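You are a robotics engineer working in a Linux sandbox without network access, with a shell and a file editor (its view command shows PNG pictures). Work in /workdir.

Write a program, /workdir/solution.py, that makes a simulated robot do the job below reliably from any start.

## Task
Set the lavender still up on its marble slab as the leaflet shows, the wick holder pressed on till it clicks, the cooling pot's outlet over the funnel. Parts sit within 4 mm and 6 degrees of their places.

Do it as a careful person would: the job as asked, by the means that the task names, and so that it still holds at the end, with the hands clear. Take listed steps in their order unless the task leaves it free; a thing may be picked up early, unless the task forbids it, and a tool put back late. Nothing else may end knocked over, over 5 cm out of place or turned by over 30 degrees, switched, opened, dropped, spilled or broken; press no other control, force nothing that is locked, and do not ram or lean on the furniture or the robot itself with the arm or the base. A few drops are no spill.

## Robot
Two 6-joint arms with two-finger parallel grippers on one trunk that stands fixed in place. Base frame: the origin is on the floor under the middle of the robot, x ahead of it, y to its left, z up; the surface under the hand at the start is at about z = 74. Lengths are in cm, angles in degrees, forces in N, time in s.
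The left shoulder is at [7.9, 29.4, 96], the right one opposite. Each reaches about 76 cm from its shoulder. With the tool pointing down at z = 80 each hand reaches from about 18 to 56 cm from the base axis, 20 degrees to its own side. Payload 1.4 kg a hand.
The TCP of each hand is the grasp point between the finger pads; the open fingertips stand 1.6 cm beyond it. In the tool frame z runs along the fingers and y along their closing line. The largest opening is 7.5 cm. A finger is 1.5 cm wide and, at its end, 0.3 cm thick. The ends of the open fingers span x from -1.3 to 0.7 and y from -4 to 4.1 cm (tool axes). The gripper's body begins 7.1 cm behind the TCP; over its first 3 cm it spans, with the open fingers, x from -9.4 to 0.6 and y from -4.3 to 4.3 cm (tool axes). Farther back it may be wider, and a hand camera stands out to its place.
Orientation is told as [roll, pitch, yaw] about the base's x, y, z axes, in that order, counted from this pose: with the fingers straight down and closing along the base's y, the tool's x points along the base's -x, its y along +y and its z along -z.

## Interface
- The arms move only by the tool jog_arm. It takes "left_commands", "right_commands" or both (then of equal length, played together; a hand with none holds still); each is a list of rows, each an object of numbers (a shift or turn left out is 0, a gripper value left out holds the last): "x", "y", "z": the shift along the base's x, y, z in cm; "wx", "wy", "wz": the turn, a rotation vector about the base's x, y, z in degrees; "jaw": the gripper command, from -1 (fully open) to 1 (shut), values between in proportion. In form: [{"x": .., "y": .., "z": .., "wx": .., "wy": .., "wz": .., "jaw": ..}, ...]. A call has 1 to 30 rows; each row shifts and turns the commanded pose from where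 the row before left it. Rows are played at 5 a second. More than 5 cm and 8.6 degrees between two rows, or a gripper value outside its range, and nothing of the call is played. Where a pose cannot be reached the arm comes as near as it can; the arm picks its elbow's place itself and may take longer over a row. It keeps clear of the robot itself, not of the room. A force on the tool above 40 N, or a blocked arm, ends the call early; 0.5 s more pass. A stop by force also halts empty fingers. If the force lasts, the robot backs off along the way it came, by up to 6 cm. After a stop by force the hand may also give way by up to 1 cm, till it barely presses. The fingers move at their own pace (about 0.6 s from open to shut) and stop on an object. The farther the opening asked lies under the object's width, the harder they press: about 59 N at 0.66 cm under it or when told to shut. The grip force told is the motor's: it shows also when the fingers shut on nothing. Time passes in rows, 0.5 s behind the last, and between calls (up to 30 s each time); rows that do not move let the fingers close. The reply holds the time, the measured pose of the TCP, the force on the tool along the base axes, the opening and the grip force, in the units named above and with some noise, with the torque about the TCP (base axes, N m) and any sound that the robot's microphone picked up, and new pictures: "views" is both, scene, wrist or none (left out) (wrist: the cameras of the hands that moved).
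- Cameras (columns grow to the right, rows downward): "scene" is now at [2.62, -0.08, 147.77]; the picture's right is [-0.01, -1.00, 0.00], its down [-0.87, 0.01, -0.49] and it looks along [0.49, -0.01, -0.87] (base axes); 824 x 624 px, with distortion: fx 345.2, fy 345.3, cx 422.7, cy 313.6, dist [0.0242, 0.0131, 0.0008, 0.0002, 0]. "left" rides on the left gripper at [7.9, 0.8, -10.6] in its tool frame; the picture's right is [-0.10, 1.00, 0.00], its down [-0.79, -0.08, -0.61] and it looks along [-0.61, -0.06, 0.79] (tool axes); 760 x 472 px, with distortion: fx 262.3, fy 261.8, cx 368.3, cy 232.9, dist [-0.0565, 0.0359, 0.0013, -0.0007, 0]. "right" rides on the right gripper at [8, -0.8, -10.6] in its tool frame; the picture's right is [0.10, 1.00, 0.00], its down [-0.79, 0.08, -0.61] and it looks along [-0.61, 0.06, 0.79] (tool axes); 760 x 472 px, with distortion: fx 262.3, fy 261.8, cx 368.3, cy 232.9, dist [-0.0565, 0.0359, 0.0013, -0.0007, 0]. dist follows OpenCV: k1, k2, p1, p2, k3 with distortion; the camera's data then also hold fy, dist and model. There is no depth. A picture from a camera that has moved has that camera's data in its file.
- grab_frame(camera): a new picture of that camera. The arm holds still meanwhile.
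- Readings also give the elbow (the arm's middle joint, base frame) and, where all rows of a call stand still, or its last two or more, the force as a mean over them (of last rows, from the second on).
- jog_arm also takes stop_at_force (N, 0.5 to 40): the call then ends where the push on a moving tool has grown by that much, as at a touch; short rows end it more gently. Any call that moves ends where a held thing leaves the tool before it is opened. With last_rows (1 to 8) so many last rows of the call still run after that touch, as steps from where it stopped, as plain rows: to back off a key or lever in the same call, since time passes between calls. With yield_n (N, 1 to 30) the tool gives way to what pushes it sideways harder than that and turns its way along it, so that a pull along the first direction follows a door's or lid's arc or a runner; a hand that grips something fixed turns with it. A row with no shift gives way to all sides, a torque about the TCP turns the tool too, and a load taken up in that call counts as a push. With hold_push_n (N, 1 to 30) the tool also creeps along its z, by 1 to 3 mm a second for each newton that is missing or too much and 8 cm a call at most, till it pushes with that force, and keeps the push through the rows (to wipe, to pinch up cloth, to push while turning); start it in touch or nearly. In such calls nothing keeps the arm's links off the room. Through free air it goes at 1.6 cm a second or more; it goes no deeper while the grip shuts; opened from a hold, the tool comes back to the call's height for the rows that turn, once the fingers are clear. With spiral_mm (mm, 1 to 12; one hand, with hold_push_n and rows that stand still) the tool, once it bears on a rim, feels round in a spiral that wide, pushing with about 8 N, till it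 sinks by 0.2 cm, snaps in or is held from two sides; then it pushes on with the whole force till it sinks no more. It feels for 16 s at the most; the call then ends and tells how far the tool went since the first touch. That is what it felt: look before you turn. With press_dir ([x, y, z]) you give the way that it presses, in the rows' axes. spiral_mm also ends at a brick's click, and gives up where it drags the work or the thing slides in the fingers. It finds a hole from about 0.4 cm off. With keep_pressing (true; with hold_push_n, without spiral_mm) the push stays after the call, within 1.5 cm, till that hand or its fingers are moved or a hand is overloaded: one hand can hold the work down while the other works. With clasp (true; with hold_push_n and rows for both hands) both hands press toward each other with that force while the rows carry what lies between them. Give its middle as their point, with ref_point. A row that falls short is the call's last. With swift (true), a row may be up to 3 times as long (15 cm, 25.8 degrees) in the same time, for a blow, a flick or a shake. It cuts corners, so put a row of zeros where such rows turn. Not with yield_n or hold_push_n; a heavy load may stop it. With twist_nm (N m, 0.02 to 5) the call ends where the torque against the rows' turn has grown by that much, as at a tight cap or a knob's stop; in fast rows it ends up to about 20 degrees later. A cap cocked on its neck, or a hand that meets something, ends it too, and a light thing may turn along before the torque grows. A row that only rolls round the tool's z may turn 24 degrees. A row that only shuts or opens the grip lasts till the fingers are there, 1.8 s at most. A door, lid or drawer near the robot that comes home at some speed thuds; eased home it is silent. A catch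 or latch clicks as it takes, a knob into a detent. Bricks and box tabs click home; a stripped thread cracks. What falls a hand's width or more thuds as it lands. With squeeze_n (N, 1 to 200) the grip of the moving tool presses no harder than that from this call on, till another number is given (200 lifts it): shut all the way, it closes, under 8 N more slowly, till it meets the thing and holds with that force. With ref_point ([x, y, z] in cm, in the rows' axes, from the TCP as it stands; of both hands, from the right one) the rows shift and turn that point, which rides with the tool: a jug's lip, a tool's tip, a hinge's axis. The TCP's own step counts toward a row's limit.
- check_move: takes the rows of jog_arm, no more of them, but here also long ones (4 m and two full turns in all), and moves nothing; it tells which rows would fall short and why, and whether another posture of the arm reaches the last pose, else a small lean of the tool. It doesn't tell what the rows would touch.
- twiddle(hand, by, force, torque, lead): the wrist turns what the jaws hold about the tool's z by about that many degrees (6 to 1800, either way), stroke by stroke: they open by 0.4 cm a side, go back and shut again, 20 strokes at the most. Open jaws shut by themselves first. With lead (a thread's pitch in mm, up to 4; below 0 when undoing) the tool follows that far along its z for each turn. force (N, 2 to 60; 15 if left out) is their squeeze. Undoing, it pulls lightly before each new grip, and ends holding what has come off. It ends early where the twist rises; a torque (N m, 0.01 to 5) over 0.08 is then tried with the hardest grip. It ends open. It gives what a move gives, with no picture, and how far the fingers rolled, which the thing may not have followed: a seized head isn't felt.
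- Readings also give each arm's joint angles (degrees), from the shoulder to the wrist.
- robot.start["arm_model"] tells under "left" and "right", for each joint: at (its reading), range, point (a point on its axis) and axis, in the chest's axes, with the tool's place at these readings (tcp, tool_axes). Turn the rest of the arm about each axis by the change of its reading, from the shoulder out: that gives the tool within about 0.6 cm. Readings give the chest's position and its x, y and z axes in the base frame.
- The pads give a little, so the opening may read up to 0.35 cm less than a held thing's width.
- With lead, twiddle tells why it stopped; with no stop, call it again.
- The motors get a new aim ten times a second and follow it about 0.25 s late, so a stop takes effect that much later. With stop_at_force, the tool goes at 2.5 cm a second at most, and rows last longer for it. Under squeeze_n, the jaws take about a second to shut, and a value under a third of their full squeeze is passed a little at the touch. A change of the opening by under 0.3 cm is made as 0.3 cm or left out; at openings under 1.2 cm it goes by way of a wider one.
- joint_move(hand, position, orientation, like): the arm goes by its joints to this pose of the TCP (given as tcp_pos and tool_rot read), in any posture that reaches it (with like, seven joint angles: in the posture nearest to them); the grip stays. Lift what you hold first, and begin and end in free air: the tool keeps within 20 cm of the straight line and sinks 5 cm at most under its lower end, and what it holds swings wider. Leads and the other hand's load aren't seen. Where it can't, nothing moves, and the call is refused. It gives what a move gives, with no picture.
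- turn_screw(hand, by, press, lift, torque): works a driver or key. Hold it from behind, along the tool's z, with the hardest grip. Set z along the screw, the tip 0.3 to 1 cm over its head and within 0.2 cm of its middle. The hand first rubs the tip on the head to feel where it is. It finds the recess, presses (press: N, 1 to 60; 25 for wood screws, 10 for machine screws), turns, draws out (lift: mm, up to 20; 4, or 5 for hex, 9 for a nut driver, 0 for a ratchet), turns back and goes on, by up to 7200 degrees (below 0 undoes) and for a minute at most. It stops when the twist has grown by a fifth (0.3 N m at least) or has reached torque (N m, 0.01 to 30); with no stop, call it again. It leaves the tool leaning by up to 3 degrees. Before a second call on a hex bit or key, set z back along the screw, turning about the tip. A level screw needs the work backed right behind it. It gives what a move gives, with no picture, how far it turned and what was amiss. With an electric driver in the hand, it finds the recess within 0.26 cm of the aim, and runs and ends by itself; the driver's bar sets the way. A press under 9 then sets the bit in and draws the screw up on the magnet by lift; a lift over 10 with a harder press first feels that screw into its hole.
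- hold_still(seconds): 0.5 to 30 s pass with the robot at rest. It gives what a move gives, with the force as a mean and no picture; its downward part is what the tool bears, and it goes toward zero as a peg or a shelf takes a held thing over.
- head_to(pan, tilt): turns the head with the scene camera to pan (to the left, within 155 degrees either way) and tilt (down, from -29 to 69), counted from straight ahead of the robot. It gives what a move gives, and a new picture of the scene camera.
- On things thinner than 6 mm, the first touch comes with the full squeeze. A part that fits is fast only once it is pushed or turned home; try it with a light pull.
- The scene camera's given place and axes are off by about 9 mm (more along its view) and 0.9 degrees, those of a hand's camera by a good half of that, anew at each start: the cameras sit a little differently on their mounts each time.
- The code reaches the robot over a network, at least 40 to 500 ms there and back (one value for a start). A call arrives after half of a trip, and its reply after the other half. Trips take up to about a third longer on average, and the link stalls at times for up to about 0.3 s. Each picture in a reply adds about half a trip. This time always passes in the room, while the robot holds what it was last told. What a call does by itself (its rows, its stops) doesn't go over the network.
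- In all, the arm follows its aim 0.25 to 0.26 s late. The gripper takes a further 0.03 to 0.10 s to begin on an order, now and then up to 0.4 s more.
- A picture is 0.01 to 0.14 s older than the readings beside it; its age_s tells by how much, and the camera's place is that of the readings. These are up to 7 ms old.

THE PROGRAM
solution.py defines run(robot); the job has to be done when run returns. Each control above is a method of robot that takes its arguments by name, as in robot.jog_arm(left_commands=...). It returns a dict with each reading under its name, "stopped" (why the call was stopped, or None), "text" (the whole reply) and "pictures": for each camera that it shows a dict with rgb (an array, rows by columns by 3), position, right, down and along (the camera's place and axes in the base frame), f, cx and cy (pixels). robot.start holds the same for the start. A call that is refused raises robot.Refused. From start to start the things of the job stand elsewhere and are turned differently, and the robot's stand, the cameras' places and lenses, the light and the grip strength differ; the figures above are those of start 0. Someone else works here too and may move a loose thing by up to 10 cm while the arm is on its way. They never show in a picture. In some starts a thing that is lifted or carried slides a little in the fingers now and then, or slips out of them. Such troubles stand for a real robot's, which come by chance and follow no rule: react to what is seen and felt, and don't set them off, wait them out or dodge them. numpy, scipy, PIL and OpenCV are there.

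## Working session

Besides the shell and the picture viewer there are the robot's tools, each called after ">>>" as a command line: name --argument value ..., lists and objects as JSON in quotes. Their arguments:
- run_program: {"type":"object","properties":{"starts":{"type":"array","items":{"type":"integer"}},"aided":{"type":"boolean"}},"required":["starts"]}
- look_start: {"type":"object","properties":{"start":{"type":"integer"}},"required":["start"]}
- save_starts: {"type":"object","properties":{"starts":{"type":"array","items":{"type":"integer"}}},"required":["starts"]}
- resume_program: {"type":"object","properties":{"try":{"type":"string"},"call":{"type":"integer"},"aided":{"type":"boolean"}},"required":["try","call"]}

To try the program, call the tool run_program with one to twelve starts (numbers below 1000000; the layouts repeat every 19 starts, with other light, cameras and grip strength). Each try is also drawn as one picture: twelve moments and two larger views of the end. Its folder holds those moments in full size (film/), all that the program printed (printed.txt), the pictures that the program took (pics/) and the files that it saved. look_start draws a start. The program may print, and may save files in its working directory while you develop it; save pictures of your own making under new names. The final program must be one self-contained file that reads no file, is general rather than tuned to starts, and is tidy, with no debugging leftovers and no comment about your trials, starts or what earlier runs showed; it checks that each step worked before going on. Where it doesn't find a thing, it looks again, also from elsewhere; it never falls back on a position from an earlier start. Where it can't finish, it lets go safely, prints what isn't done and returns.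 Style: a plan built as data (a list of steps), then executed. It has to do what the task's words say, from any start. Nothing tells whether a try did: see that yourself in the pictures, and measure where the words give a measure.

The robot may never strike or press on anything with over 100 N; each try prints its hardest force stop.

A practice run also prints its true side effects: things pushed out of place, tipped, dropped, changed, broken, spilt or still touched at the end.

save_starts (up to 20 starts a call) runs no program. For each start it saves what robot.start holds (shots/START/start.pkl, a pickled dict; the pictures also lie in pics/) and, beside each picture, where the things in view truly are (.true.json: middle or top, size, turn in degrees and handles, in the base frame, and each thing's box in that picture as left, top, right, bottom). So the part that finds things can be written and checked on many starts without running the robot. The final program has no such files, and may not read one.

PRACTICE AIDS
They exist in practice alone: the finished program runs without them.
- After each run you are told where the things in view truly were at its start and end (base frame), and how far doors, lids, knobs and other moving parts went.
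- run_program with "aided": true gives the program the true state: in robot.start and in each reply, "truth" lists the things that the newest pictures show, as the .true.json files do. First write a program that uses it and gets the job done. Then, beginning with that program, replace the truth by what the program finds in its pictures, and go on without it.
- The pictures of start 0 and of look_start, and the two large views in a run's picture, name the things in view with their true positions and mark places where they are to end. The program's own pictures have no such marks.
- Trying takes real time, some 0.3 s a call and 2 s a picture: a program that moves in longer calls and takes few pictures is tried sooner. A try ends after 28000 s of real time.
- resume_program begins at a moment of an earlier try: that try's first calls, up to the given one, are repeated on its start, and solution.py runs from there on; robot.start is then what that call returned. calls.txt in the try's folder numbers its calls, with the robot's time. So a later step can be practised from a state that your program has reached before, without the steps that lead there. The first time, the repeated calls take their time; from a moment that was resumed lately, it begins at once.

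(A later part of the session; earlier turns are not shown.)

>>> run_program --starts '[10,29,59,2,12,5,7,14]' --aided true

```text
start 10: the program ran to its end; ended at 752 s after 171 calls; force stops 0; side effects: none; picture: runs/038_start10/film.png
truly, at the start (base frame, cm): marble slab middle [46.1, -13.7, 75.0], turned -87.0 degrees; spirit burner middle [43.3, 40.5, 75.6], turned -68.0 degrees; iron trivet middle [44.1, 14.3, 76.9], turned 82.0 degrees; copper boiler middle [56.3, 14.7, 77.7], turned -88.0 degrees; copper column middle [67.9, 27.1, 76.8], turned 163.0 degrees; lavender sieve middle [33.0, 22.7, 77.0], turned 168.0 degrees; onion dome middle [55.5, 26.1, 77.3], turned 91.0 degrees; scent flask middle [42.3, -37.6, 76.5], turned -73.0 degrees; little funnel middle [50.5, -37.7, 75.4], turned -24.0 degrees; walnut pedestal middle [33.2, -23.1, 77.5], turned -175.0 degrees; cooling pot middle [61.5, -18.0, 77.7], turned 68.0 degrees; cooling coil middle [36.3, -53.1, 79.2], turned -56.0 degrees; swan neck pipe middle [63.5, -43.0, 79.4], turned -90.0 degrees; still thermometer middle [76.6, -38.8, 75.1], turned 100.0 degrees; wick holder middle [61.1, 0.0, 74.9], turned -10.0 degrees; pipe holder middle [61.0, -43.0, 77.2], turned -90.0 degrees
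truly, at the end (base frame, cm): marble slab middle [46.1, -13.7, 75.0], turned -87.0 degrees; spirit burner middle [43.3, 40.5, 75.6], turned -68.0 degrees; iron trivet middle [44.1, 14.3, 76.9], turned 82.0 degrees; copper boiler middle [56.3, 14.7, 77.7], turned -88.0 degrees; copper column middle [67.9, 27.1, 76.8], turned 163.0 degrees; lavender sieve middle [33.0, 22.7, 77.0], turned 168.0 degrees; onion dome middle [55.5, 26.1, 77.3], turned 91.0 degrees; scent flask middle [42.3, -37.6, 76.5], turned -73.0 degrees; little funnel middle [50.5, -37.7, 75.4], turned -24.0 degrees; walnut pedestal middle [33.2, -23.1, 77.5], turned -175.0 degrees; cooling pot middle [61.5, -18.0, 77.7], turned 68.0 degrees; cooling coil middle [36.3, -53.1, 79.2], turned -56.0 degrees; swan neck pipe middle [61.6, -3.2, 75.3], turned -9.0 degrees; still thermometer middle [76.6, -38.8, 75.1], turned 100.0 degrees; wick holder middle [61.4, 0.5, 75.0], turned -12.0 degrees; pipe holder middle [60.9, -43.0, 77.2], turned -90.0 degrees
er to its place.
[78] Trouble with the thermometer: no arm can take the thermometer to its place.
[89] Trouble with the thermometer: no arm can take the thermometer to its place.
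[100] Trouble with the thermometer: no arm can take the thermometer to its place.
[111] Trouble with the thermometer: no arm can take the thermometer to its place.
[122] Trouble with the thermometer: no arm can take the thermometer to its place.
[133] Trouble with the thermometer: no arm can take the thermometer to its place.
[144] Trouble with the thermometer: no arm can take the thermometer to its place.
Traceback (most recent call last):
  File "/workdir/dev/logger.py", line 36, in run
    try: main(Spy(),st,put) if main else S.run(Spy())
         ~~~~^^^^^^^^^^^^^^
  File "/workdir/dev/exp10.py", line 13, in rest
    job.carry_out(); job.leave()
    ~~~~~~~~~~~~~^^
  File "/workdir/dev/still.py", line 2485, in carry_out
    self.attempt(step)
    ~~~~~~~~~~~~^^^^^^
  File "/workdir/dev/still.py", line 2458, in attempt
    self.find({step.part, step.onto})
    ~~~~~~~~~^^^^^^^^^^^^^^^^^^^^^^^^
  File "/workdir/dev/still.py", line 2204, in find
    self.track_down(name, last, overview)
    ~~~~~~~~~~~~~~~^^^^^^^^^^^^^^^^^^^^^^
  File "/workdir/dev/still.py", line 2183, in track_down
    views = list(islice(self.close_views(place, 5.5 + 1.2 * KIT[name].radius), 2))
  File "/workdir/dev/still.py", line 2150, in close_views
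    if all(sight @ other < 0.82 for other in sights) and (picture := self.peer(self.arms[hand], tool)):
                                                                     ~~~~~~~~~^^^^^^^^^^^^^^^^^^^^^^^
  File "/workdir/dev/still.py", line 2136, in peer
    self.go(arm, posture, WIDEST, look=True)
    ~~~~~~~^^^^^^^^^^^^^^^^^^^^^^^^^^^^^^^^^
  File "/workdir/dev/still.py", line 2053, in go
    arm.catch_up()
    ~~~~~~~~~~~~^^
  File "/workdir/dev/still.py", line 1547, in catch_up
    self.read(self.robot.joint_move(hand=self.hand, position=tool[:3, 3].tolist(), orientation=turn.tolist(),
              ~~~~~~~~~~~~~~~~~~~~~^^^^^^^^^^^^^^^^^^^^^^^^^^^^^^^^^^^^^^^^^^^^^^^^^^^^^^^^^^^^^^^^^^^^^^^^^^
  File "/workdir/dev/logger.py", line 17, in call
    if st['n']>CAP: raise RuntimeError('call cap')
                    ^^^^^^^^^^^^^^^^^^^^^^^^^^^^^^
RuntimeError: call cap

calls 171 sim 751.6 real 2462

start 29: the program ran to its end; ended at 777 s after 171 calls; force stops 0; side effects: hs coil on the floor; picture: runs/038_start29/film.png
truly, at the start (base frame, cm): marble slab middle [46.1, -13.7, 75.0], turned -87.0 degrees; spirit burner middle [43.3, 40.5, 75.6], turned -68.0 degrees; iron trivet middle [44.1, 14.3, 76.9], turned 82.0 degrees; copper boiler middle [56.3, 14.7, 77.7], turned -88.0 degrees; copper column middle [67.9, 27.1, 76.8], turned 163.0 degrees; lavender sieve middle [33.0, 22.7, 77.0], turned 168.0 degrees; onion dome middle [55.5, 26.1, 77.3], turned 91.0 degrees; scent flask middle [42.3, -37.6, 76.5], turned -73.0 degrees; little funnel middle [50.5, -37.7, 75.4], turned -24.0 degrees; walnut pedestal middle [33.2, -23.1, 77.5], turned -175.0 degrees; cooling pot middle [61.5, -18.0, 77.7], turned 68.0 degrees; cooling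 coil middle [36.3, -53.1, 79.2], turned -56.0 degrees; swan neck pipe middle [63.5, -43.0, 79.4], turned -90.0 degrees; still thermometer middle [76.6, -38.8, 75.1], turned 100.0 degrees; wick holder middle [61.1, 0.0, 74.9], turned -10.0 degrees; pipe holder middle [61.0, -43.0, 77.2], turned -90.0 degrees
truly, at the end (base frame, cm): marble slab middle [46.1, -13.7, 75.0], turned -87.0 degrees; spirit burner middle [43.3, 40.5, 75.6], turned -68.0 degrees; iron trivet middle [44.1, 14.3, 76.9], turned 82.0 degrees; copper boiler middle [56.3, 14.7, 77.7], turned -88.0 degrees; copper column middle [67.9, 27.1, 76.8], turned 163.0 degrees; lavender sieve middle [33.0, 22.7, 77.0], turned 168.0 degrees; onion dome middle [55.5, 26.1, 77.3], turned 91.0 degrees; scent flask middle [42.3, -37.6, 76.5], turned -73.0 degrees; little funnel middle [50.5, -37.7, 75.4], turned -24.0 degrees; walnut pedestal middle [33.2, -23.1, 77.5], turned -175.0 degrees; cooling pot middle [61.5, -18.0, 77.7], turned 68.0 degrees; cooling coil middle [-13.3, -38.6, 2.5], turned 101.0 degrees; swan neck pipe middle [53.1, -8.1, 76.0], turned -79.0 degrees; still thermometer middle [76.6, -38.8, 75.1], turned 100.0 degrees; wick holder middle [61.1, 0.0, 74.9], turned -10.0 degrees; pipe holder middle [60.9, -43.0, 77.2], turned -90.0 degrees
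main else S.run(Spy())
         ~~~~^^^^^^^^^^^^^^
  File "/workdir/dev/exp10.py", line 13, in rest
    job.carry_out(); job.leave()
    ~~~~~~~~~~~~~^^
  File "/workdir/dev/still.py", line 2485, in carry_out
    self.attempt(step)
    ~~~~~~~~~~~~^^^^^^
  File "/workdir/dev/still.py", line 2458, in attempt
    self.find({step.part, step.onto})
    ~~~~~~~~~^^^^^^^^^^^^^^^^^^^^^^^^
  File "/workdir/dev/still.py", line 2204, in find
    self.track_down(name, last, overview)
    ~~~~~~~~~~~~~~~^^^^^^^^^^^^^^^^^^^^^^
  File "/workdir/dev/still.py", line 2183, in track_down
    views = list(islice(self.close_views(place, 5.5 + 1.2 * KIT[name].radius), 2))
  File "/workdir/dev/still.py", line 2150, in close_views
    if all(sight @ other < 0.82 for other in sights) and (picture := self.peer(self.arms[hand], tool)):
                                                                     ~~~~~~~~~^^^^^^^^^^^^^^^^^^^^^^^
  File "/workdir/dev/still.py", line 2136, in peer
    self.go(arm, posture, WIDEST, look=True)
    ~~~~~~~^^^^^^^^^^^^^^^^^^^^^^^^^^^^^^^^^
  File "/workdir/dev/still.py", line 2055, in go
    arm.travel(*route, opening=opening, look=look)
    ~~~~~~~~~~^^^^^^^^^^^^^^^^^^^^^^^^^^^^^^^^^^^^
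  File "/workdir/dev/still.py", line 1610, in travel
    self.follow(np.array(postures), **options)
    ~~~~~~~~~~~^^^^^^^^^^^^^^^^^^^^^^^^^^^^^^^
  File "/workdir/dev/logger.py", line 32, in fo2
    q0,l0,lag=a.joints,a.load,a.lag; fo(a,postures,**k); put('follow',st['n'],st['step'],dict(h=a.hand,q0=q0,goal=postures[-1],q=a.joints,cmd=a.command,sense=a.sense,load0=l0,load=a.load,give=a.give(a.joints),lag=lag,stack=stack()))
                                     ~~^^^^^^^^^^^^^^^^
  File "/workdir/dev/still.py", line 1593, in follow
    self.play(commands, **options)
    ~~~~~~~~~^^^^^^^^^^^^^^^^^^^^^
  File "/workdir/dev/still.py", line 1575, in play
    self.jog(rows[begin:begin + 30], **({"views": "wrist"} if look and begin + 30 >= len(rows) else {}))
    ~~~~~~~~^^^^^^^^^^^^^^^^^^^^^^^^^^^^^^^^^^^^^^^^^^^^^^^^^^^^^^^^^^^^^^^^^^^^^^^^^^^^^^^^^^^^^^^^^^^^
  File "/workdir/dev/still.py", line 1533, in jog
    self.read(self.robot.jog_arm(**{self.hand + "_commands": rows}, **options))
              ~~~~~~~~~~~~~~~~~~^^^^^^^^^^^^^^^^^^^^^^^^^^^^^^^^^^^^^^^^^^^^^^
  File "/workdir/dev/logger.py", line 17, in call
    if st['n']>CAP: raise RuntimeError('call cap')
                    ^^^^^^^^^^^^^^^^^^^^^^^^^^^^^^
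RuntimeError: call cap

calls 171 sim 776.7 real 2478

start 59: the program ran to its end; ended at 208 s after 79 calls; force stops 0; side effects: none; picture: runs/038_start59/film.png
truly, at the start (base frame, cm): marble slab middle [47.8, 9.4, 75.0], turned -90.0 degrees; spirit burner middle [61.4, 30.6, 75.6], turned -160.0 degrees; iron trivet middle [33.6, 18.0, 76.9], turned -35.0 degrees; copper boiler middle [49.5, 38.5, 77.7], turned -85.0 degrees; copper column middle [36.3, 32.3, 76.8], turned -143.0 degrees; lavender sieve middle [46.2, 59.2, 77.0], turned -136.0 degrees; onion dome middle [60.8, 53.7, 77.3], turned -88.0 degrees; scent flask middle [50.0, -12.4, 76.5], turned 1.0 degrees; little funnel middle [73.3, -14.8, 75.4], turned -150.0 degrees; walnut pedestal middle [44.2, -43.0, 77.5], turned -159.0 degrees; cooling pot middle [42.6, -24.2, 77.7], turned 37.0 degrees; cooling coil middle [55.5, -38.8, 79.2], turned -177.0 degrees; swan neck pipe middle [63.2, -20.0, 79.4], turned -93.0 degrees; still thermometer middle [40.9, -11.9, 75.1], turned 159.0 degrees; wick holder middle [34.0, 48.8, 74.9], turned 105.0 degrees; pipe holder middle [60.7, -19.9, 77.2], turned -93.0 degrees
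truly, at the end (base frame, cm): marble slab middle [47.8, 9.4, 75.0], turned -90.0 degrees; spirit burner middle [47.8, 18.8, 77.0], turned 118.0 degrees; iron trivet middle [33.6, 18.0, 76.9], turned -35.0 degrees; copper boiler middle [49.5, 38.5, 77.7], turned -85.0 degrees; copper column middle [36.3, 32.3, 76.8], turned -143.0 degrees; lavender sieve middle [46.2, 59.2, 77.0], turned -136.0 degrees; onion dome middle [60.8, 53.7, 77.3], turned -88.0 degrees; scent flask middle [50.0, -12.4, 76.5], turned 1.0 degrees; little funnel middle [73.3, -14.8, 75.4], turned -150.0 degrees; walnut pedestal middle [44.2, -43.0, 77.5], turned -159.0 degrees; cooling pot middle [42.6, -24.2, 77.7], turned 37.0 degrees; cooling coil middle [55.5, -38.8, 79.2], turned -177.0 degrees; swan neck pipe middle [63.2, -20.0, 79.4], turned -93.0 degrees; still thermometer middle [40.9, -11.9, 75.1], turned 159.0 degrees; wick holder middle [47.8, 18.8, 78.8], turned 99.0 degrees
[47] Trouble with the wick holder: the held thing left the tool (practice).
Traceback (most recent call last):
  File "/workdir/dev/logger.py", line 36, in run
    try: main(Spy(),st,put) if main else S.run(Spy())
                                         ~~~~~^^^^^^^
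  File "/workdir/dev/still.py", line 2496, in run
    job.carry_out()
    ~~~~~~~~~~~~~^^
  File "/workdir/dev/still.py", line 2485, in carry_out
    self.attempt(step)
    ~~~~~~~~~~~~^^^^^^
  File "/workdir/dev/exp10.py", line 23, in attempt
    if len(job.done)>=2: job.leave(); raise SystemError('enough')
                                      ^^^^^^^^^^^^^^^^^^^^^^^^^^^
SystemError: enough

calls 77 sim 208.4 real 705

start 2: the program ran to its end; ended at 252 s after 87 calls; force stops 0; side effects: none; picture: runs/038_start2/film.png
truly, at the start (base frame, cm): marble slab middle [47.8, 9.4, 75.0], turned -90.0 degrees; spirit burner middle [61.4, 30.6, 75.6], turned -160.0 degrees; iron trivet middle [33.6, 18.0, 76.9], turned -35.0 degrees; copper boiler middle [49.5, 38.5, 77.7], turned -85.0 degrees; copper column middle [36.3, 32.3, 76.8], turned -143.0 degrees; lavender sieve middle [46.3, 59.2, 77.0], turned -136.0 degrees; onion dome middle [60.9, 53.7, 77.3], turned -89.0 degrees; scent flask middle [50.0, -12.5, 76.5], turned 1.0 degrees; little funnel middle [73.3, -14.8, 75.4], turned -150.0 degrees; walnut pedestal middle [44.2, -43.0, 77.5], turned -159.0 degrees; cooling pot middle [42.6, -24.2, 77.7], turned 37.0 degrees; cooling coil middle [55.5, -38.8, 79.2], turned -177.0 degrees; swan neck pipe middle [63.2, -20.1, 79.4], turned -93.0 degrees; still thermometer middle [40.9, -12.0, 75.1], turned 159.0 degrees; wick holder middle [34.0, 48.7, 74.9], turned 105.0 degrees; pipe holder middle [60.7, -19.9, 77.2], turned -93.0 degrees
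truly, at the end (base frame, cm): marble slab middle [47.8, 9.4, 75.0], turned -90.0 degrees; spirit burner middle [47.9, 18.7, 77.0], turned 120.0 degrees; iron trivet middle [33.6, 18.0, 76.9], turned -35.0 degrees; copper boiler middle [49.5, 38.5, 77.7], turned -85.0 degrees; copper column middle [36.3, 32.3, 76.8], turned -143.0 degrees; lavender sieve middle [46.3, 59.2, 77.0], turned -136.0 degrees; onion dome middle [60.9, 53.7, 77.3], turned -89.0 degrees; scent flask middle [50.0, -12.5, 76.5], turned 1.0 degrees; little funnel middle [73.3, -14.8, 75.4], turned -150.0 degrees; walnut pedestal middle [44.2, -43.0, 77.5], turned -159.0 degrees; cooling pot middle [42.6, -24.2, 77.7], turned 37.0 degrees; cooling coil middle [55.5, -38.8, 79.2], turned -177.0 degrees; swan neck pipe middle [63.2, -20.1, 79.4], turned -93.0 degrees; still thermometer middle [40.9, -12.0, 75.1], turned 159.0 degrees; wick holder middle [47.9, 18.7, 78.8], turned 135.0 degrees
[50] Trouble with the wick holder: the held thing left the tool (practice).
Traceback (most recent call last):
  File "/workdir/dev/logger.py", line 36, in run
    try: main(Spy(),st,put) if main else S.run(Spy())
                                         ~~~~~^^^^^^^
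  File "/workdir/dev/still.py", line 2496, in run
    job.carry_out()
    ~~~~~~~~~~~~~^^
  File "/workdir/dev/still.py", line 2485, in carry_out
    self.attempt(step)
    ~~~~~~~~~~~~^^^^^^
  File "/workdir/dev/exp10.py", line 23, in attempt
    if len(job.done)>=2: job.leave(); raise SystemError('enough')
                                      ^^^^^^^^^^^^^^^^^^^^^^^^^^^
SystemError: enough

calls 85 sim 251.7 real 825

start 12: the program ran to its end; ended at 826 s after 173 calls; force stops 0; side effects: none; picture: runs/038_start12/film.png
truly, at the start (base frame, cm): marble slab middle [36.3, 0.5, 75.0], turned -86.0 degrees; spirit burner middle [41.3, 46.3, 75.6], turned -133.0 degrees; iron trivet middle [29.7, 28.5, 76.9], turned -107.0 degrees; copper boiler middle [42.6, 28.5, 77.7], turned 175.0 degrees; copper column middle [51.1, 4.0, 76.8], turned 87.0 degrees; lavender sieve middle [30.0, 46.3, 77.0], turned -179.0 degrees; onion dome middle [56.7, 31.7, 77.3], turned -168.0 degrees; scent flask middle [54.3, -7.7, 76.5], turned 59.0 degrees; little funnel middle [47.7, -3.3, 75.4], turned 86.0 degrees; walnut pedestal middle [26.1, -37.5, 77.5], turned 78.0 degrees; cooling pot middle [24.6, -26.9, 77.7], turned -86.0 degrees; cooling coil middle [35.9, -32.8, 79.2], turned -176.0 degrees; swan neck pipe middle [60.9, -34.5, 79.4], turned -82.0 degrees; still thermometer middle [51.8, -15.4, 75.1], turned -87.0 degrees; wick holder middle [23.8, 7.4, 74.9], turned -163.0 degrees; pipe holder middle [58.4, -34.9, 77.2], turned -82.0 degrees
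truly, at the end (base frame, cm): marble slab middle [36.3, 0.5, 75.0], turned -86.0 degrees; spirit burner middle [35.6, 9.7, 77.0], turned 121.0 degrees; iron trivet middle [29.0, 38.0, 76.9], turned -106.0 degrees; copper boiler middle [42.6, 28.5, 77.7], turned 175.0 degrees; copper column middle [51.1, 4.0, 76.8], turned 87.0 degrees; lavender sieve middle [30.0, 46.3, 77.0], turned -179.0 degrees; onion dome middle [56.7, 31.7, 77.3], turned -168.0 degrees; scent flask middle [54.3, -7.7, 76.5], turned 59.0 degrees; little funnel middle [47.7, -3.3, 75.4], turned 86.0 degrees; walnut pedestal middle [26.1, -37.5, 77.5], turned 78.0 degrees; cooling pot middle [24.6, -26.9, 77.7], turned -86.0 degrees; cooling coil middle [35.9, -32.8, 79.2], turned -176.0 degrees; swan neck pipe middle [60.9, -34.5, 79.4], turned -82.0 degrees; still thermometer middle [51.8, -15.4, 75.1], turned -87.0 degrees; wick holder middle [30.9, 9.4, 76.3], turned 174.0 degrees; leaflet middle [69.8, 1.2, 87.3], turned -86.0 degrees
l.py", line 2496, in run
    job.carry_out()
    ~~~~~~~~~~~~~^^
  File "/workdir/dev/still.py", line 2485, in carry_out
    self.attempt(step)
    ~~~~~~~~~~~~^^^^^^
  File "/workdir/dev/exp10.py", line 24, in attempt
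    att(job,step)
    ~~~^^^^^^^^^^
  File "/workdir/dev/still.py", line 2458, in attempt
    self.find({step.part, step.onto})
    ~~~~~~~~~^^^^^^^^^^^^^^^^^^^^^^^^
  File "/workdir/dev/still.py", line 2204, in find
    self.track_down(name, last, overview)
    ~~~~~~~~~~~~~~~^^^^^^^^^^^^^^^^^^^^^^
  File "/workdir/dev/still.py", line 2183, in track_down
    views = list(islice(self.close_views(place, 5.5 + 1.2 * KIT[name].radius), 2))
  File "/workdir/dev/still.py", line 2150, in close_views
    if all(sight @ other < 0.82 for other in sights) and (picture := self.peer(self.arms[hand], tool)):
                                                                     ~~~~~~~~~^^^^^^^^^^^^^^^^^^^^^^^
  File "/workdir/dev/still.py", line 2136, in peer
    self.go(arm, posture, WIDEST, look=True)
    ~~~~~~~^^^^^^^^^^^^^^^^^^^^^^^^^^^^^^^^^
  File "/workdir/dev/still.py", line 2055, in go
    arm.travel(*route, opening=opening, look=look)
    ~~~~~~~~~~^^^^^^^^^^^^^^^^^^^^^^^^^^^^^^^^^^^^
  File "/workdir/dev/still.py", line 1610, in travel
    self.follow(np.array(postures), **options)
    ~~~~~~~~~~~^^^^^^^^^^^^^^^^^^^^^^^^^^^^^^^
  File "/workdir/dev/logger.py", line 32, in fo2
    q0,l0,lag=a.joints,a.load,a.lag; fo(a,postures,**k); put('follow',st['n'],st['step'],dict(h=a.hand,q0=q0,goal=postures[-1],q=a.joints,cmd=a.command,sense=a.sense,load0=l0,load=a.load,give=a.give(a.joints),lag=lag,stack=stack()))
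                                     ~~^^^^^^^^^^^^^^^^
  File "/workdir/dev/still.py", line 1593, in follow
    self.play(commands, **options)
    ~~~~~~~~~^^^^^^^^^^^^^^^^^^^^^
  File "/workdir/dev/still.py", line 1575, in play
    self.jog(rows[begin:begin + 30], **({"views": "wrist"} if look and begin + 30 >= len(rows) else {}))
    ~~~~~~~~^^^^^^^^^^^^^^^^^^^^^^^^^^^^^^^^^^^^^^^^^^^^^^^^^^^^^^^^^^^^^^^^^^^^^^^^^^^^^^^^^^^^^^^^^^^^
  File "/workdir/dev/still.py", line 1533, in jog
    self.read(self.robot.jog_arm(**{self.hand + "_commands": rows}, **options))
              ~~~~~~~~~~~~~~~~~~^^^^^^^^^^^^^^^^^^^^^^^^^^^^^^^^^^^^^^^^^^^^^^
  File "/workdir/dev/logger.py", line 17, in call
    if st['n']>CAP: raise RuntimeError('call cap')
                    ^^^^^^^^^^^^^^^^^^^^^^^^^^^^^^
RuntimeError: call cap

calls 171 sim 826.4 real 2947

start 5: the program ran to its end; ended at 554 s after 147 calls; force stops 0; side effects: none; picture: runs/038_start5/film.png
truly, at the start (base frame, cm): marble slab middle [48.9, -14.4, 75.0], turned 69.0 degrees; spirit burner middle [27.2, 2.1, 75.6], turned -141.0 degrees; iron trivet middle [29.6, -22.3, 76.9], turned -100.0 degrees; copper boiler middle [50.6, 10.0, 77.7], turned -168.0 degrees; copper column middle [35.0, 34.0, 76.8], turned -120.0 degrees; lavender sieve middle [29.6, 12.7, 77.0], turned -4.0 degrees; onion dome middle [67.3, 25.5, 77.3], turned -70.0 degrees; scent flask middle [56.8, -64.6, 76.5], turned 40.0 degrees; little funnel middle [33.0, -31.5, 75.4], turned -66.0 degrees; walnut pedestal middle [31.1, -46.8, 77.5], turned -163.0 degrees; cooling pot middle [41.7, -48.5, 77.7], turned -99.0 degrees; cooling coil middle [76.6, -46.0, 79.2], turned 150.0 degrees; swan neck pipe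 middle [58.5, -48.0, 79.4], turned -90.0 degrees; still thermometer middle [32.9, -58.5, 75.1], turned 150.0 degrees; wick holder middle [30.1, 21.5, 74.9], turned -138.0 degrees; pipe holder middle [56.0, -48.0, 77.2], turned -90.0 degrees
truly, at the end (base frame, cm): marble slab middle [48.9, -14.4, 75.0], turned 69.0 degrees; spirit burner middle [27.2, 2.1, 75.6], turned -141.0 degrees; iron trivet middle [29.6, -22.3, 76.9], turned -100.0 degrees; copper boiler middle [50.6, 10.0, 77.7], turned -168.0 degrees; copper column middle [35.0, 34.0, 76.8], turned -120.0 degrees; lavender sieve middle [29.6, 12.7, 77.0], turned -4.0 degrees; onion dome middle [67.3, 25.5, 77.3], turned -70.0 degrees; scent flask middle [52.8, -3.7, 77.9], turned 104.0 degrees; little funnel middle [33.0, -31.5, 75.4], turned -66.0 degrees; walnut pedestal middle [31.1, -46.8, 77.5], turned -163.0 degrees; cooling pot middle [37.3, -4.8, 77.7], turned 77.0 degrees; cooling coil middle [76.6, -46.0, 79.2], turned 150.0 degrees; swan neck pipe middle [58.5, -48.0, 79.4], turned -90.0 degrees; still thermometer middle [52.9, -3.4, 80.3], turned -179.0 degrees; wick holder middle [30.1, 21.5, 74.9], turned -138.0 degrees; pipe holder middle [56.0, -48.0, 77.2], turned -90.0 degrees
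[48] Trouble with the thermometer: the held thing left the tool (practice).
[99] Trouble with the thermometer: the thermometer stands elsewhere than it seemed.
Traceback (most recent call last):
  File "/workdir/dev/logger.py", line 36, in run
    try: main(Spy(),st,put) if main else S.run(Spy())
                                         ~~~~~^^^^^^^
  File "/workdir/dev/still.py", line 2496, in run
    job.carry_out()
    ~~~~~~~~~~~~~^^
  File "/workdir/dev/still.py", line 2485, in carry_out
    self.attempt(step)
    ~~~~~~~~~~~~^^^^^^
  File "/workdir/dev/exp10.py", line 23, in attempt
    if len(job.done)>=2: job.leave(); raise SystemError('enough')
                                      ^^^^^^^^^^^^^^^^^^^^^^^^^^^
SystemError: enough

calls 145 sim 554.1 real 1847

start 7: the program ran to its end; ended at 537 s after 141 calls; force stops 0; side effects: none; picture: runs/038_start7/film.png
truly, at the start (base frame, cm): marble slab middle [39.2, -1.9, 75.0], turned -67.0 degrees; spirit burner middle [37.9, 40.7, 75.6], turned 140.0 degrees; iron trivet middle [35.1, 24.2, 76.9], turned 89.0 degrees; copper boiler middle [50.2, 30.0, 77.7], turned 162.0 degrees; copper column middle [57.3, 14.3, 76.8], turned 52.0 degrees; lavender sieve middle [63.2, 30.3, 77.0], turned 32.0 degrees; onion dome middle [28.9, 42.4, 77.3], turned -80.0 degrees; scent flask middle [28.1, -38.5, 76.5], turned -15.0 degrees; little funnel middle [54.9, -18.2, 75.4], turned 91.0 degrees; walnut pedestal middle [28.4, -24.6, 77.5], turned 7.0 degrees; cooling pot middle [42.2, -30.6, 77.7], turned 48.0 degrees; cooling coil middle [41.7, -49.4, 79.2], turned 103.0 degrees; swan neck pipe middle [57.5, -42.9, 79.4], turned -91.0 degrees; still thermometer middle [59.3, -5.4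, 75.1], turned 76.0 degrees; wick holder middle [31.1, 34.1, 74.9], turned 93.0 degrees; pipe holder middle [55.0, -42.8, 77.2], turned -91.0 degrees
truly, at the end (base frame, cm): marble slab middle [39.2, -1.9, 75.0], turned -67.0 degrees; spirit burner middle [35.5, 6.6, 77.0], turned 123.0 degrees; iron trivet middle [35.1, 24.2, 76.9], turned 89.0 degrees; copper boiler middle [53.4, 32.9, 77.7], turned 112.0 degrees; copper column middle [57.3, 14.3, 76.8], turned 52.0 degrees; lavender sieve middle [63.2, 30.3, 77.0], turned 32.0 degrees; onion dome middle [28.9, 42.4, 77.3], turned -80.0 degrees; scent flask middle [28.1, -38.5, 76.5], turned -15.0 degrees; little funnel middle [54.9, -18.2, 75.4], turned 91.0 degrees; walnut pedestal middle [28.4, -24.6, 77.5], turned 7.0 degrees; cooling pot middle [42.2, -30.6, 77.7], turned 48.0 degrees; cooling coil middle [41.7, -49.4, 79.2], turned 103.0 degrees; swan neck pipe middle [57.5, -42.9, 79.4], turned -91.0 degrees; still thermometer middle [59.3, -5.4, 75.1], turned 76.0 degrees; wick holder middle [35.5, 6.6, 78.8], turned 60.0 degrees; pipe holder middle [55.0, -42.8, 77.2], turned -91.0 degrees
[49] Trouble with the wick holder: the held thing left the tool (practice).
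[78] Trouble with the wick holder: the wick holder stands elsewhere than it seemed.
[98] Trouble with the wick holder: the wick holder stands elsewhere than it seemed.
[103] Trouble with the wick holder: the wick holder stands elsewhere than it seemed.
Traceback (most recent call last):
  File "/workdir/dev/logger.py", line 36, in run
    try: main(Spy(),st,put) if main else S.run(Spy())
                                         ~~~~~^^^^^^^
  File "/workdir/dev/still.py", line 2496, in run
    job.carry_out()
    ~~~~~~~~~~~~~^^
  File "/workdir/dev/still.py", line 2485, in carry_out
    self.attempt(step)
    ~~~~~~~~~~~~^^^^^^
  File "/workdir/dev/exp10.py", line 23, in attempt
    if len(job.done)>=2: job.leave(); raise SystemError('enough')
                                      ^^^^^^^^^^^^^^^^^^^^^^^^^^^
SystemError: enough

calls 139 sim 536.5 real 1956

start 14: the program ran to its end; ended at 206 s after 74 calls; force stops 0; side effects: none; picture: runs/038_start14/film.png
truly, at the start (base frame, cm): marble slab middle [50.8, -14.5, 75.0], turned -88.0 degrees; spirit burner middle [37.6, 1.7, 75.6], turned 8.0 degrees; iron trivet middle [37.3, 22.1, 76.9], turned -86.0 degrees; copper boiler middle [68.0, -9.2, 77.7], turned -7.0 degrees; copper column middle [71.8, 19.2, 76.8], turned -81.0 degrees; lavender sieve middle [45.9, 7.8, 77.0], turned -143.0 degrees; onion dome middle [52.4, 31.4, 77.3], turned -157.0 degrees; scent flask middle [68.9, -29.4, 76.5], turned 40.0 degrees; little funnel middle [68.2, -23.0, 75.4], turned -94.0 degrees; walnut pedestal middle [41.6, -52.2, 77.5], turned 27.0 degrees; cooling pot middle [37.6, -22.1, 77.7], turned 95.0 degrees; cooling coil middle [51.3, -44.2, 79.2], turned -98.0 degrees; swan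 neck pipe middle [65.4, -44.2, 79.4], turned -102.0 degrees; still thermometer middle [50.1, -36.7, 75.1], turned -49.0 degrees; wick holder middle [49.1, 16.1, 74.9], turned -83.0 degrees; pipe holder middle [62.9, -43.7, 77.2], turned -102.0 degrees
truly, at the end (base frame, cm): marble slab middle [50.8, -14.5, 75.0], turned -88.0 degrees; spirit burner middle [37.6, 1.7, 75.6], turned 8.0 degrees; iron trivet middle [37.3, 22.1, 76.9], turned -86.0 degrees; copper boiler middle [68.0, -9.2, 77.7], turned -7.0 degrees; copper column middle [71.8, 19.2, 76.8], turned -81.0 degrees; lavender sieve middle [45.9, 7.8, 77.0], turned -143.0 degrees; onion dome middle [52.4, 31.4, 77.3], turned -157.0 degrees; scent flask middle [51.3, -25.9, 77.9], turned 81.0 degrees; little funnel middle [68.2, -23.0, 75.4], turned -94.0 degrees; walnut pedestal middle [41.6, -52.2, 77.5], turned 27.0 degrees; cooling pot middle [37.6, -22.1, 77.7], turned 95.0 degrees; cooling coil middle [51.3, -44.2, 79.2], turned -98.0 degrees; swan neck pipe middle [65.4, -44.2, 79.4], turned -102.0 degrees; still thermometer middle [51.3, -26.0, 80.3], turned -30.0 degrees; wick holder middle [49.1, 16.1, 74.9], turned -83.0 degrees
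[46] Trouble with the thermometer: the held thing left the tool (practice).
Traceback (most recent call last):
  File "/workdir/dev/logger.py", line 36, in run
    try: main(Spy(),st,put) if main else S.run(Spy())
                                         ~~~~~^^^^^^^
  File "/workdir/dev/still.py", line 2496, in run
    job.carry_out()
    ~~~~~~~~~~~~~^^
  File "/workdir/dev/still.py", line 2485, in carry_out
    self.attempt(step)
    ~~~~~~~~~~~~^^^^^^
  File "/workdir/dev/exp10.py", line 23, in attempt
    if len(job.done)>=2: job.leave(); raise SystemError('enough')
                                      ^^^^^^^^^^^^^^^^^^^^^^^^^^^
SystemError: enough

calls 72 sim 206.0 real 688
```

```bash
cd /workdir/dev; export OMP_NUM_THREADS=1 OPENBLAS_NUM_THREADS=1; cat lg.py; python lg.py 038_start29 25 175 | cut -c1-190 | head -120
```

```text
from kitfit import *
import glob
def load(run):
    E=[]
    for name in sorted(glob.glob(f'/workdir/runs/{run}/log*.pkl')):
        f=open(name,'rb')
        while True:
            try: E.append(pickle.load(f))
            except Exception: break
    return E
def pic(e):
    p=dict(e[4]); p['rgb']=cv2.imdecode(p['rgb'],1); return p
def centre(n,F):
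    k=KIT[n]; c={'pot':(1.93,0,3.75),'pipe':(6.75,0,4.75),'pipe rest':(6.75,-2.5,3.24),'slab':(0,0,1)}.get(n,(0,0,k.height/2)); return apply(F,np.array(c,float))[0]
def world_yaw(E):
    """yaw of the belief's frame against the true one, from the parts at the first pick"""
    T={}
    for e in E:
        if e[0]=='see':
            T={**e[9],**T}; F=e[8]
            if e[2]=='wick holder': break
    N=[n for n in T if n in F and n not in('leaflet','burner','wick holder')]
    if len(N)<3: return np.eye(3)
    A=np.array([centre(n,F[n])[:2]@[1,1j] for n in N]); B=np.array([np.array(T[n]['centre'][:2])@[1,1j] for n in N])
    for _ in range(2):
        r=np.vdot(A-A.mean(),B-B.mean()); r/=abs(r); k=abs((A-A.mean())*r-B+B.mean())<1.5; A,B=(A[k],B[k]) if k.sum()>2 else (A,B)
    return about(UP,np.degrees(np.angle(r)))
def show(E,lo=0,hi=9999,calls=True):
    W=world_yaw(E)
    for e in E:
        if not lo<=e[1]<=hi: continue
        if e[0]=='call' and calls:
            _,n,step,name,k,r,T,rt,_,stack=e; h=k.get('hand') or ('left' if 'left_commands' in k else 'right'); rows=k.get(h+'_commands',[])
            extra=[l for l in r['text'].split('\n') if not re.match(r'(time|left_|right_|chest|head pan|picture|left joints|right joints|stops so far)',l)]
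            print(f'{n} t{r["time"]:.0f} r{rt:.0f} {stack.split("/",1)[-1]} {len(rows)}r',{a:b for a,b in k.items() if a in('hold_push_n','squeeze_n')} or '',np.array(r[h+'_tcp_pos']),'F',np.round(r[h+'_ft_force']),'w',r[h+'_gripper_width'],' '.join(extra)[:300])
        if e[0]=='see':
            _,n,step,cam,p,before,doubts,Q,F,T,stack=e; o=f'   see{n} '+' '.join(f'{a[:3]}{q*100:.0f}'+(f'/{s:.0f}' if s>6 else '') for a,(q,s,sh) in Q.items() if sh>.3 or a==step)
            st=next((s for s in PLAN if s.part==step),None)
            if st and step in T and step in F:
                ref=st.onto if st.onto in T and 'place' in stack else 'slab'
                if ref in T:
                    tr=np.array(T[step]['centre'])-T[ref]['centre']; es=W@(centre(step,F[step])-centre(ref,F[ref])); o+=f' | true-{ref[:3]} {tr} err {es-tr} tilt {T[step].get("tilt")}/{lean(F[step]):.1f}'
            print(o)
        if e[0]=='follow' and calls and e[3]['load']!=e[3]['load0']: print(f"   load {e[3]['load']:.2f}")
        if e[0]=='plan': t=e[3]; print(f'PLAN {e[2]} onto {t.step.onto} {t.hand} cost {t.cost:.1f} pitch {np.degrees(np.arccos(-t.tool[2,2])):.0f}')
        if e[0]=='print': print('PRINT',e[3])
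if __name__=='__main__':
    show(load(sys.argv[1]),*[int(a) for a in sys.argv[2:]])
25 t72 r235 take_hold/go/travel 12r  [ 63.38 -36.28  87.11] F [-6.  1.  1.] w 3.6 
   see25 pip68 the54 pip48 | true-sla [ 17.4 -29.3   4.4] err [-0.05 -0.62 -0.05] tilt 0/0.0
26 t75 r244 take_hold/glide 7r  [ 63.6  -36.37  84.22] F [1. 0. 3.] w 3.6 
   see26 pip67 the55 pip43 | true-sla [ 17.4 -29.3   4.4] err [-0.05 -0.61 -0.05] tilt 0/0.0
27 t78 r252 take_hold/glide 4r  [ 63.63 -36.12  83.46] F [1. 1. 2.] w 3.6 
28 t78 r257 take_hold/set_opening 1r {'squeeze_n': 60.0} [ 63.64 -36.12  83.44] F [-2.  0.  4.] w 1.48 
29 t81 r270 glide 8r  [ 63.79 -36.16  88.06] F [ 0. -1. -3.] w 1.48 
   load 0.68
   see29 pip68 the54 pip42 | true-sla [ 17.4 -29.4   8.8] err [ 0.09 -0.61  0.  ] tilt 0/0.3
30 t88 r305 go/travel 18r  [52.36 -1.77 89.59] F [-1.  0.  1.] w 1.48 
   load 0.73
31 t91 r320 glide 10r  [52.48 -1.94 83.33] F [-0.  0.  2.] w 1.48 
   load 0.76
32 t92 r324 withdraw/set_opening 1r  [52.6  -1.87 83.35] F [-1.  0.  2.] w 3.56 
33 t95 r331 withdraw/lift/glide 12r  [52.82 -1.68 94.45] F [ 1. -0. -4.] w 3.56 
34 t96 r334 search_from_head/park/go/catch_up 0r  [52.81 -1.69 94.47] F [ 0.  0. -3.] w 3.56 
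35 t100 r344 search_from_head/park/go/travel 17r  [ 25.1  -48.03  99.98] F [ 3. -3.  2.] w 3.56 
36 t102 r349 search_from_head 0r  [ 25.07 -47.98  99.97] F [ 3. -2.  2.] w 3.56 
   see36 lea80 sla59 pip77 pip27 pot50 coi63 tri67 boi62 ped69 sie47 dom61 col51 fla49 bur49 fun59 the57 wic58 | true-sla [7.  5.6 1. ] err [ 10.31 -35.4    3.34] tilt 79/0.0
37 t104 r357 track_down/close_views/peer/go/catch_up 0r  [ 25.05 -47.97  99.97] F [ 3. -2.  1.] w 3.56 
38 t108 r367 track_down/close_views/peer/go/travel 15r  [ 45.14 -12.47  89.53] F [-4. -3. -0.] w 7.45 
   see38 sla50 pot48 tri34 sie42 dom34 bur38 the44 wic42 | true-sla [7.  5.6 1. ] err [ 10.31 -35.44   3.35] tilt 79/0.0
39 t110 r372 track_down/close_views/peer/park/go/catch_up 0r  [ 45.16 -12.46  89.54] F [-6. -2. -1.] w 7.45 
40 t113 r380 track_down/close_views/peer/park/go/travel 14r  [ 24.96 -47.98 100.02] F [ 3. -3.  2.] w 7.45 
41 t114 r382 track_down/close_views/peer/go/catch_up 0r  [ 24.92  48.3  100.71] F [ 1.  0. -1.] w 7.49 
42 t118 r396 track_down/close_views/peer/go/travel 19r  [41.69 -4.23 88.01] F [0. 1. 2.] w 7.49 
   see42 sla49/13 pip71 boi42 pot41 ped71 coi46 fla39 fun46 wic52 the53 | true-sla [7.  5.6 1. ] err [ 10.53 -35.65   3.34] tilt 79/0.0
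PRINT Trouble with the thermometer: no arm can take the thermometer to its place.
43 t136 r450 attempt/find/search_from_head/park/go/catch_up 0r  [41.56 -4.14 87.63] F [0. 0. 3.] w 7.49 
44 t140 r461 attempt/find/search_from_head/park/go/travel 18r  [ 25.    48.07 100.01] F [ 0. -1. -2.] w 7.49 
45 t141 r465 attempt/find/search_from_head 0r  [ 24.7  -47.86 100.05] F [ 2. -2.  0.] w 7.45 
   see45 lea80 sla59 pip79 pip62 pot50 coi61 tri68 boi62 ped67 sie47 dom64 col51 fla46 bur50 fun60 the61 wic58 | true-sla [ 30.5 -25.1   0.1] err [ 0.12 -0.56  0.05] tilt 0/0.0
PRINT Trouble with the thermometer: no arm can take the thermometer to its place.
46 t146 r479 attempt/find/search_from_head 0r  [ 24.66 -47.85 100.04] F [ 3. -2.  0.] w 7.45 
   see46 lea79 sla59 pip79 pip60 pot50 coi57 tri67 boi61 ped67 sie47 dom63 col52 fla47 bur50 fun60 the65 wic59 | true-sla [ 30.5 -25.1   0.1] err [ 0.12 -0.56  0.05] tilt 0/0.0
47 t149 r487 attempt/find/track_down/close_views/peer/go/catch_up 0r  [ 24.65 -47.84 100.04] F [ 3. -1. -0.] w 7.45 
48 t152 r497 attempt/find/track_down/close_views/peer/go/travel 15r  [ 61.27 -43.7   83.74] F [-6.  2.  0.] w 7.45 
   see48 pip73 pip38 pot26 fun66 boi29 col30 | true-sla [ 30.5 -25.1   0.1] err [ 0.09 -0.48  0.06] tilt 0/0.0
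49 t154 r501 attempt/find/track_down/close_views/peer/go/catch_up 0r  [ 61.29 -43.7   83.75] F [-7.  2.  1.] w 7.45 
50 t158 r512 attempt/find/track_down/close_views/peer/go/travel 14r  [ 61.11 -34.51  83.49] F [ 8.  0. -1.] w 7.45 
   see50 pip75 pot52 | true-sla [ 30.5 -25.1   0.1] err [ 0.08 -0.47  0.06] tilt 0/0.0
51 t175 r562 attempt/find/track_down/close_views/peer/go/catch_up 0r  [ 61.06 -34.39  83.65] F [6. 0. 0.] w 7.45 
52 t178 r570 attempt/find/track_down/close_views/peer/go/travel 12r  [ 59.09 -49.9   80.82] F [-6.  4.  1.] w 7.45 
   see52 pip70 pot58 | true-sla [ 30.5 -25.1   0.1] err [ 0.08 -0.47  0.06] tilt 0/0.0
53 t180 r575 attempt/find/track_down/close_views/peer/go/catch_up 0r  [ 59.25 -49.99  80.8 ] F [-7.  4.  1.] w 7.45 
54 t183 r583 attempt/find/track_down/close_views/peer/go/travel 12r  [ 61.49 -45.44  80.95] F [-10.   0.   1.] w 7.45 
   see54 pip70 | true-sla [ 30.5 -25.1   0.1] err [ 0.09 -0.47  0.06] tilt 0/0.0
55 t205 r667 attempt/find/track_down/close_views/peer/go/catch_up 0r  [ 61.61 -45.36  80.96] F [-6.  0.  0.] w 7.45 
56 t208 r676 attempt/find/track_down/close_views/peer/go/travel 12r  [ 63.48 -39.04  91.01] F [10. -1.  1.] w 7.45 
   see56 pip68 pot54 | true-sla [ 30.5 -25.1   0.1] err [ 0.08 -0.47  0.06] tilt 0/0.0
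PRINT Trouble with the thermometer: no arm can take the thermometer to its place.
57 t213 r689 attempt/find/search_from_head/park/go/catch_up 0r  [ 63.44 -39.07  91.04] F [ 8. -2.  1.] w 7.45 
58 t217 r695 attempt/find/search_from_head/park/go/travel 13r  [ 25.13 -48.   100.1 ] F [ 3. -3.  1.] w 7.45 
59 t218 r700 attempt/find/search_from_head 0r  [ 25.12 -47.99 100.1 ] F [ 4. -2.  2.] w 7.45 
   see59 lea79 sla59 pip80 pip61 pot51 coi61 tri67 boi61 ped69 sie47 dom63 col52 fla47 bur49 fun60 the62 wic58 | true-sla [ 30.5 -25.1   0.1] err [ 0.07 -0.46  0.06] tilt 0/0.0
60 t220 r706 attempt/find/track_down/close_views/peer/go/catch_up 0r  [ 24.99 -47.91 100.  ] F [ 4. -3.  1.] w 7.45 
61 t224 r714 attempt/find/track_down/close_views/peer/go/travel 14r  [ 60.55 -39.37  83.52] F [-6.  2.  0.] w 7.45 
   see61 pip75 pot46 | true-sla [ 30.5 -25.1   0.1] err [ 0.07 -0.46  0.06] tilt 0/0.0
PRINT Trouble with the thermometer: no arm can take the thermometer to its place.
62 t231 r733 attempt/find/search_from_head/park/go/catch_up 0r  [ 60.63 -39.35  83.56] F [-5.  1.  0.] w 7.45 
63 t234 r740 attempt/find/search_from_head/park/go/travel 13r  [ 25.05 -47.99  99.98] F [ 3. -2.  2.] w 7.45 
64 t236 r744 attempt/find/search_from_head 0r  [ 25.03 -47.98  99.98] F [ 3. -3.  1.] w 7.45 
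   see64 lea79 sla59 pip80 pip61 pot50 coi6 tri67 boi60 ped69 sie46 dom62 col51 fla49 bur51 fun60 the60 wic60 | true-sla [ 30.5 -25.1   0.1] err [ 0.08 -0.45  0.06] tilt 0/0.0
65 t238 r750 attempt/find/track_down/close_views/peer/go/catch_up 0r  [ 25.   -47.97  99.98] F [ 4. -1.  1.] w 7.45 
66 t242 r757 attempt/find/track_down/close_views/peer/go/travel 14r  [ 60.53 -39.41  83.47] F [-7.  2. -0.] w 7.45 
   see66 pip77 pot49 | true-sla [ 30.5 -25.1   0.1] err [ 0.08 -0.45  0.06] tilt 0/0.0
67 t247 r769 attempt/find/track_down/close_views/peer/go/catch_up 0r  [ 60.64 -39.42  83.53] F [-5.  0.  1.] w 7.45 
68 t251 r778 attempt/find/track_down/close_views/peer/go/travel 16r  [ 34.73 -44.47  80.7 ] F [ 4. -2. -0.] w 7.45 
   see68 pip77 coi4 fla50 fun61 | true-sla [ 30.5 -25.1   0.1] err [ 0.07 -0.45  0.06] tilt 0/0.0
69 t252 r782 attempt/find/track_down/close_views/peer/go/catch_up 0r  [ 34.72 -44.48  80.71] F [ 5. -0.  0.] w 7.45 
70 t256 r789 attempt/find/track_down/close_views/peer/go/travel 12r  [ 31.64 -45.97  80.39] F [ 3. -0. -1.] w 7.45 heard: thud, thud
   see70 coi10 pip81 pot58 fla29 fun33 | true-sla [ 30.5 -25.1   0.1] err [ 0.06 -0.44  0.06] tilt 0/0.0
71 t266 r822 attempt/find/track_down/close_views/peer/go/catch_up 0r  [ 31.57 -45.96  80.42] F [ 4. -2. -2.] w 7.45 
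72 t270 r833 attempt/find/track_down/close_views/peer/go/travel 16r  [ 59.24 -49.01  80.74] F [-7.  3.  1.] w 7.45 
   see72 pip73 pot59 | true-sla [ 30.5 -25.1   0.1] err [ 0.06 -0.43  0.06] tilt 0/0.0
73 t272 r837 attempt/find/track_down/close_views/peer/go/catch_up 0r  [ 59.27 -49.01  80.76] F [-5.  2.  0.] w 7.45 
74 t275 r844 attempt/find/track_down/close_views/peer/go/travel 12r  [ 61.45 -44.51  80.98] F [-10.   1.   1.] w 7.45 
   see74 pip66 | true-sla [ 30.5 -25.1   0.1] err [ 0.06 -0.43  0.06] tilt 0/0.0
75 t296 r900 attempt/find/track_down/close_views/peer/go/catch_up 0r  [ 61.61 -44.43  80.97] F [-6.  0.  0.] w 7.45 
76 t301 r914 attempt/find/track_down/close_views/peer/go/travel 20r  [ 32.01 -44.08  81.3 ] F [1. 1. 2.] w 7.45 
   see76 coi1 fla28 | true-sla [ 30.5 -25.1   0.1] err [ 0.06 -0.43  0.06] tilt 0/0.0
77 t303 r918 attempt/find/track_down/close_views/peer/go/catch_up 0r  [ 31.99 -44.08  81.29] F [-0.  1.  2.] w 7.45 
78 t307 r931 attempt/find/track_down/close_views/peer/go/travel 20r  [ 31.91 -41.31  80.49] F [ 4. -2. -1.] w 7.45 
   see78 pip79 coi2 fla46 fun59 | true-sla [ 30.5 -25.1   0.1] err [ 0.06 -0.43  0.06] tilt 0/0.0
79 t316 r964 attempt/find/track_down/close_views/peer/go/catch_up 0r  [ 31.87 -41.27  80.48] F [ 4. -2. -2.] w 7.45 
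80 t320 r975 attempt/find/track_down/close_views/peer/go/travel 16r  [ 67.51 -38.78  85.03] F [-8.  1.  0.] w 7.45 
   see80 pip73 | true-sla [ 30.5 -25.1   0.1] err [ 0.06 -0.43  0.06] tilt 0/0.0
PRINT Trouble with the thermometer: no arm can take the thermometer to its place.
81 t327 r995 attempt/find/search_from_head/park/go/catch_up 0r  [ 67.55 -38.72  84.99] F [-6.  0.  0.] w 7.45 
82 t331 r1004 attempt/find/search_from_head/park/go/travel 15r  [ 25.12 -48.    99.98] F [ 4. -4.  2.] w 7.45 
83 t332 r1008 attempt/find/search_from_head 0r  [ 25.07 -48.01  99.99] F [ 2. -3.  1.] w 7.45 
   see83 lea79 sla59 pip80 pip62 pot51 coi5 tri67 boi61 ped68 sie49 dom63 col52 fla47 bur50 fun60 the63 wic60 | true-sla [ 30.5 -25.1   0.1] err [ 0.06 -0.43  0.06] tilt 0/0.0
84 t335 r1016 attempt/find/track_down/close_views/peer/go/catch_up 0r  [ 25.03 -48.01  99.99] F [ 4. -2.  3.] w 7.45 
85 t339 r1025 attempt/find/track_down/close_views/peer/go/travel 14r  [ 60.5  -39.3   83.49] F [-7.  1.  1.] w 7.45 
   see85 pip78 pot50 | true-sla [ 30.5 -25.1   0.1] err [ 0.06 -0.43  0.06] tilt 0/0.0
86 t344 r1041 attempt/find/track_down/close_views/peer/go/catch_up 0r  [ 60.56 -39.28  83.5 ] F [-5. -1. -1.] w 7.45 
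87 t346 r1048 attempt/find/track_down/close_views/peer/go/travel 9r  [ 59.04 -48.9   80.5 ] F [-5.  2.  1.] w 7.45 
   see87 pip71 pot56 | true-sla [ 30.5 -25.1   0.1] err [ 0.06 -0.43  0.06] tilt 0/0.0
88 t348 r1051 attempt/find/track_down/close_views/peer/go/catch_up 0r  [ 59.05 -48.9   80.5 ] F [-6.  2.  1.] w 7.45 
89 t351 r1058 attempt/find/track_down/close_views/peer/go/travel 12r  [ 61.49 -44.76  81.09] F [-7.  0.  1.] w 7.45 
   see89 pip66 | true-sla [ 30.5 -25.1   0.1] err [ 0.06 -0.43  0.06] tilt 0/0.0
90 t371 r1121 attempt/find/track_down/close_views/peer/go/catch_up 0r  [ 61.55 -44.67  81.01] F [-6. -1.  0.] w 7.45 
91 t374 r1130 attempt/find/track_down/close_views/peer/go/travel 12r  [ 63.35 -38.6   90.71] F [ 8. -0. -0.] w 7.45 
   see91 pip69 pot54 | true-sla [ 30.5 -25.1   0.1] err [ 0.06 -0.43  0.06] tilt 0/0.0
PRINT Trouble with the thermometer: no arm can take the thermometer to its place.
92 t381 r1152 attempt/find/search_from_head/park/go/catch_up 0r  [ 63.31 -38.67  90.77] F [ 7.  0. -1.] w 7.45 
93 t384 r1160 attempt/find/search_from_head/park/go/travel 13r  [ 25.07 -47.97 100.04] F [ 4. -2.  1.] w 7.45 
94 t385 r1164 attempt/find/search_from_head 0r  [ 25.02 -48.02 100.02] F [ 4. -3.  2.] w 7.45 
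   see94 lea78 sla59 pip81 pip60 pot51 coi4 tri67 boi61 ped69 sie48 dom64 col51 fla46 bur50 fun60 the62 wic59 | true-sla [ 30.5 -25.1   0.1] err [ 0.06 -0.43  0.06] tilt 0/0.0
95 t388 r1175 attempt/find/track_down/close_views/peer/go/catch_up 0r  [ 25.   -48.01 100.01] F [ 3. -2.  0.] w 7.45 
96 t392 r1184 attempt/find/track_down/close_views/peer/go/travel 14r  [ 60.43 -39.34  83.52] F [-7.  1.  1.] w 7.45 
   see96 pip77 pot52 | true-sla [ 30.5 -25.1   0.1] err [ 0.06 -0.43  0.06] tilt 0/0.0
97 t398 r1208 attempt/find/track_down/close_views/peer/go/catch_up 0r  [ 60.5  -39.33  83.54] F [-6.  0.  1.] w 7.45 
98 t401 r1216 attempt/find/track_down/close_views/peer/go/travel 9r  [ 59.01 -48.97  80.56] F [-0.  1.  2.] w 7.45 
   see98 pip72 pot56 | true-sla [ 30.5 -25.1   0.1] err [ 0.06 -0.42  0.06] tilt 0/0.0
99 t402 r1220 attempt/find/track_down/close_views/peer/go/catch_up 0r  [ 59.   -48.96  80.53] F [0. 0. 2.] w 7.45 
100 t405 r1229 attempt/find/track_down/close_views/peer/go/travel 12r  [ 61.26 -44.83  81.02] F [-9.  0.  1.] w 7.45 
   see100 pip67 | true-sla [ 30.5 -25.1   0.1] err [ 0.07 -0.43  0.06] tilt 0/0.0
101 t427 r1299 attempt/find/track_down/close_views/peer/go/catch_up 0r  [ 61.4  -44.72  81.01] F [-6. -0.  1.] w 7.45 
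102 t430 r1307 attempt/find/track_down/close_views/peer/go/travel 12r  [ 63.2  -38.8   90.39] F [ 5. -1. -1.] w 7.45 
```

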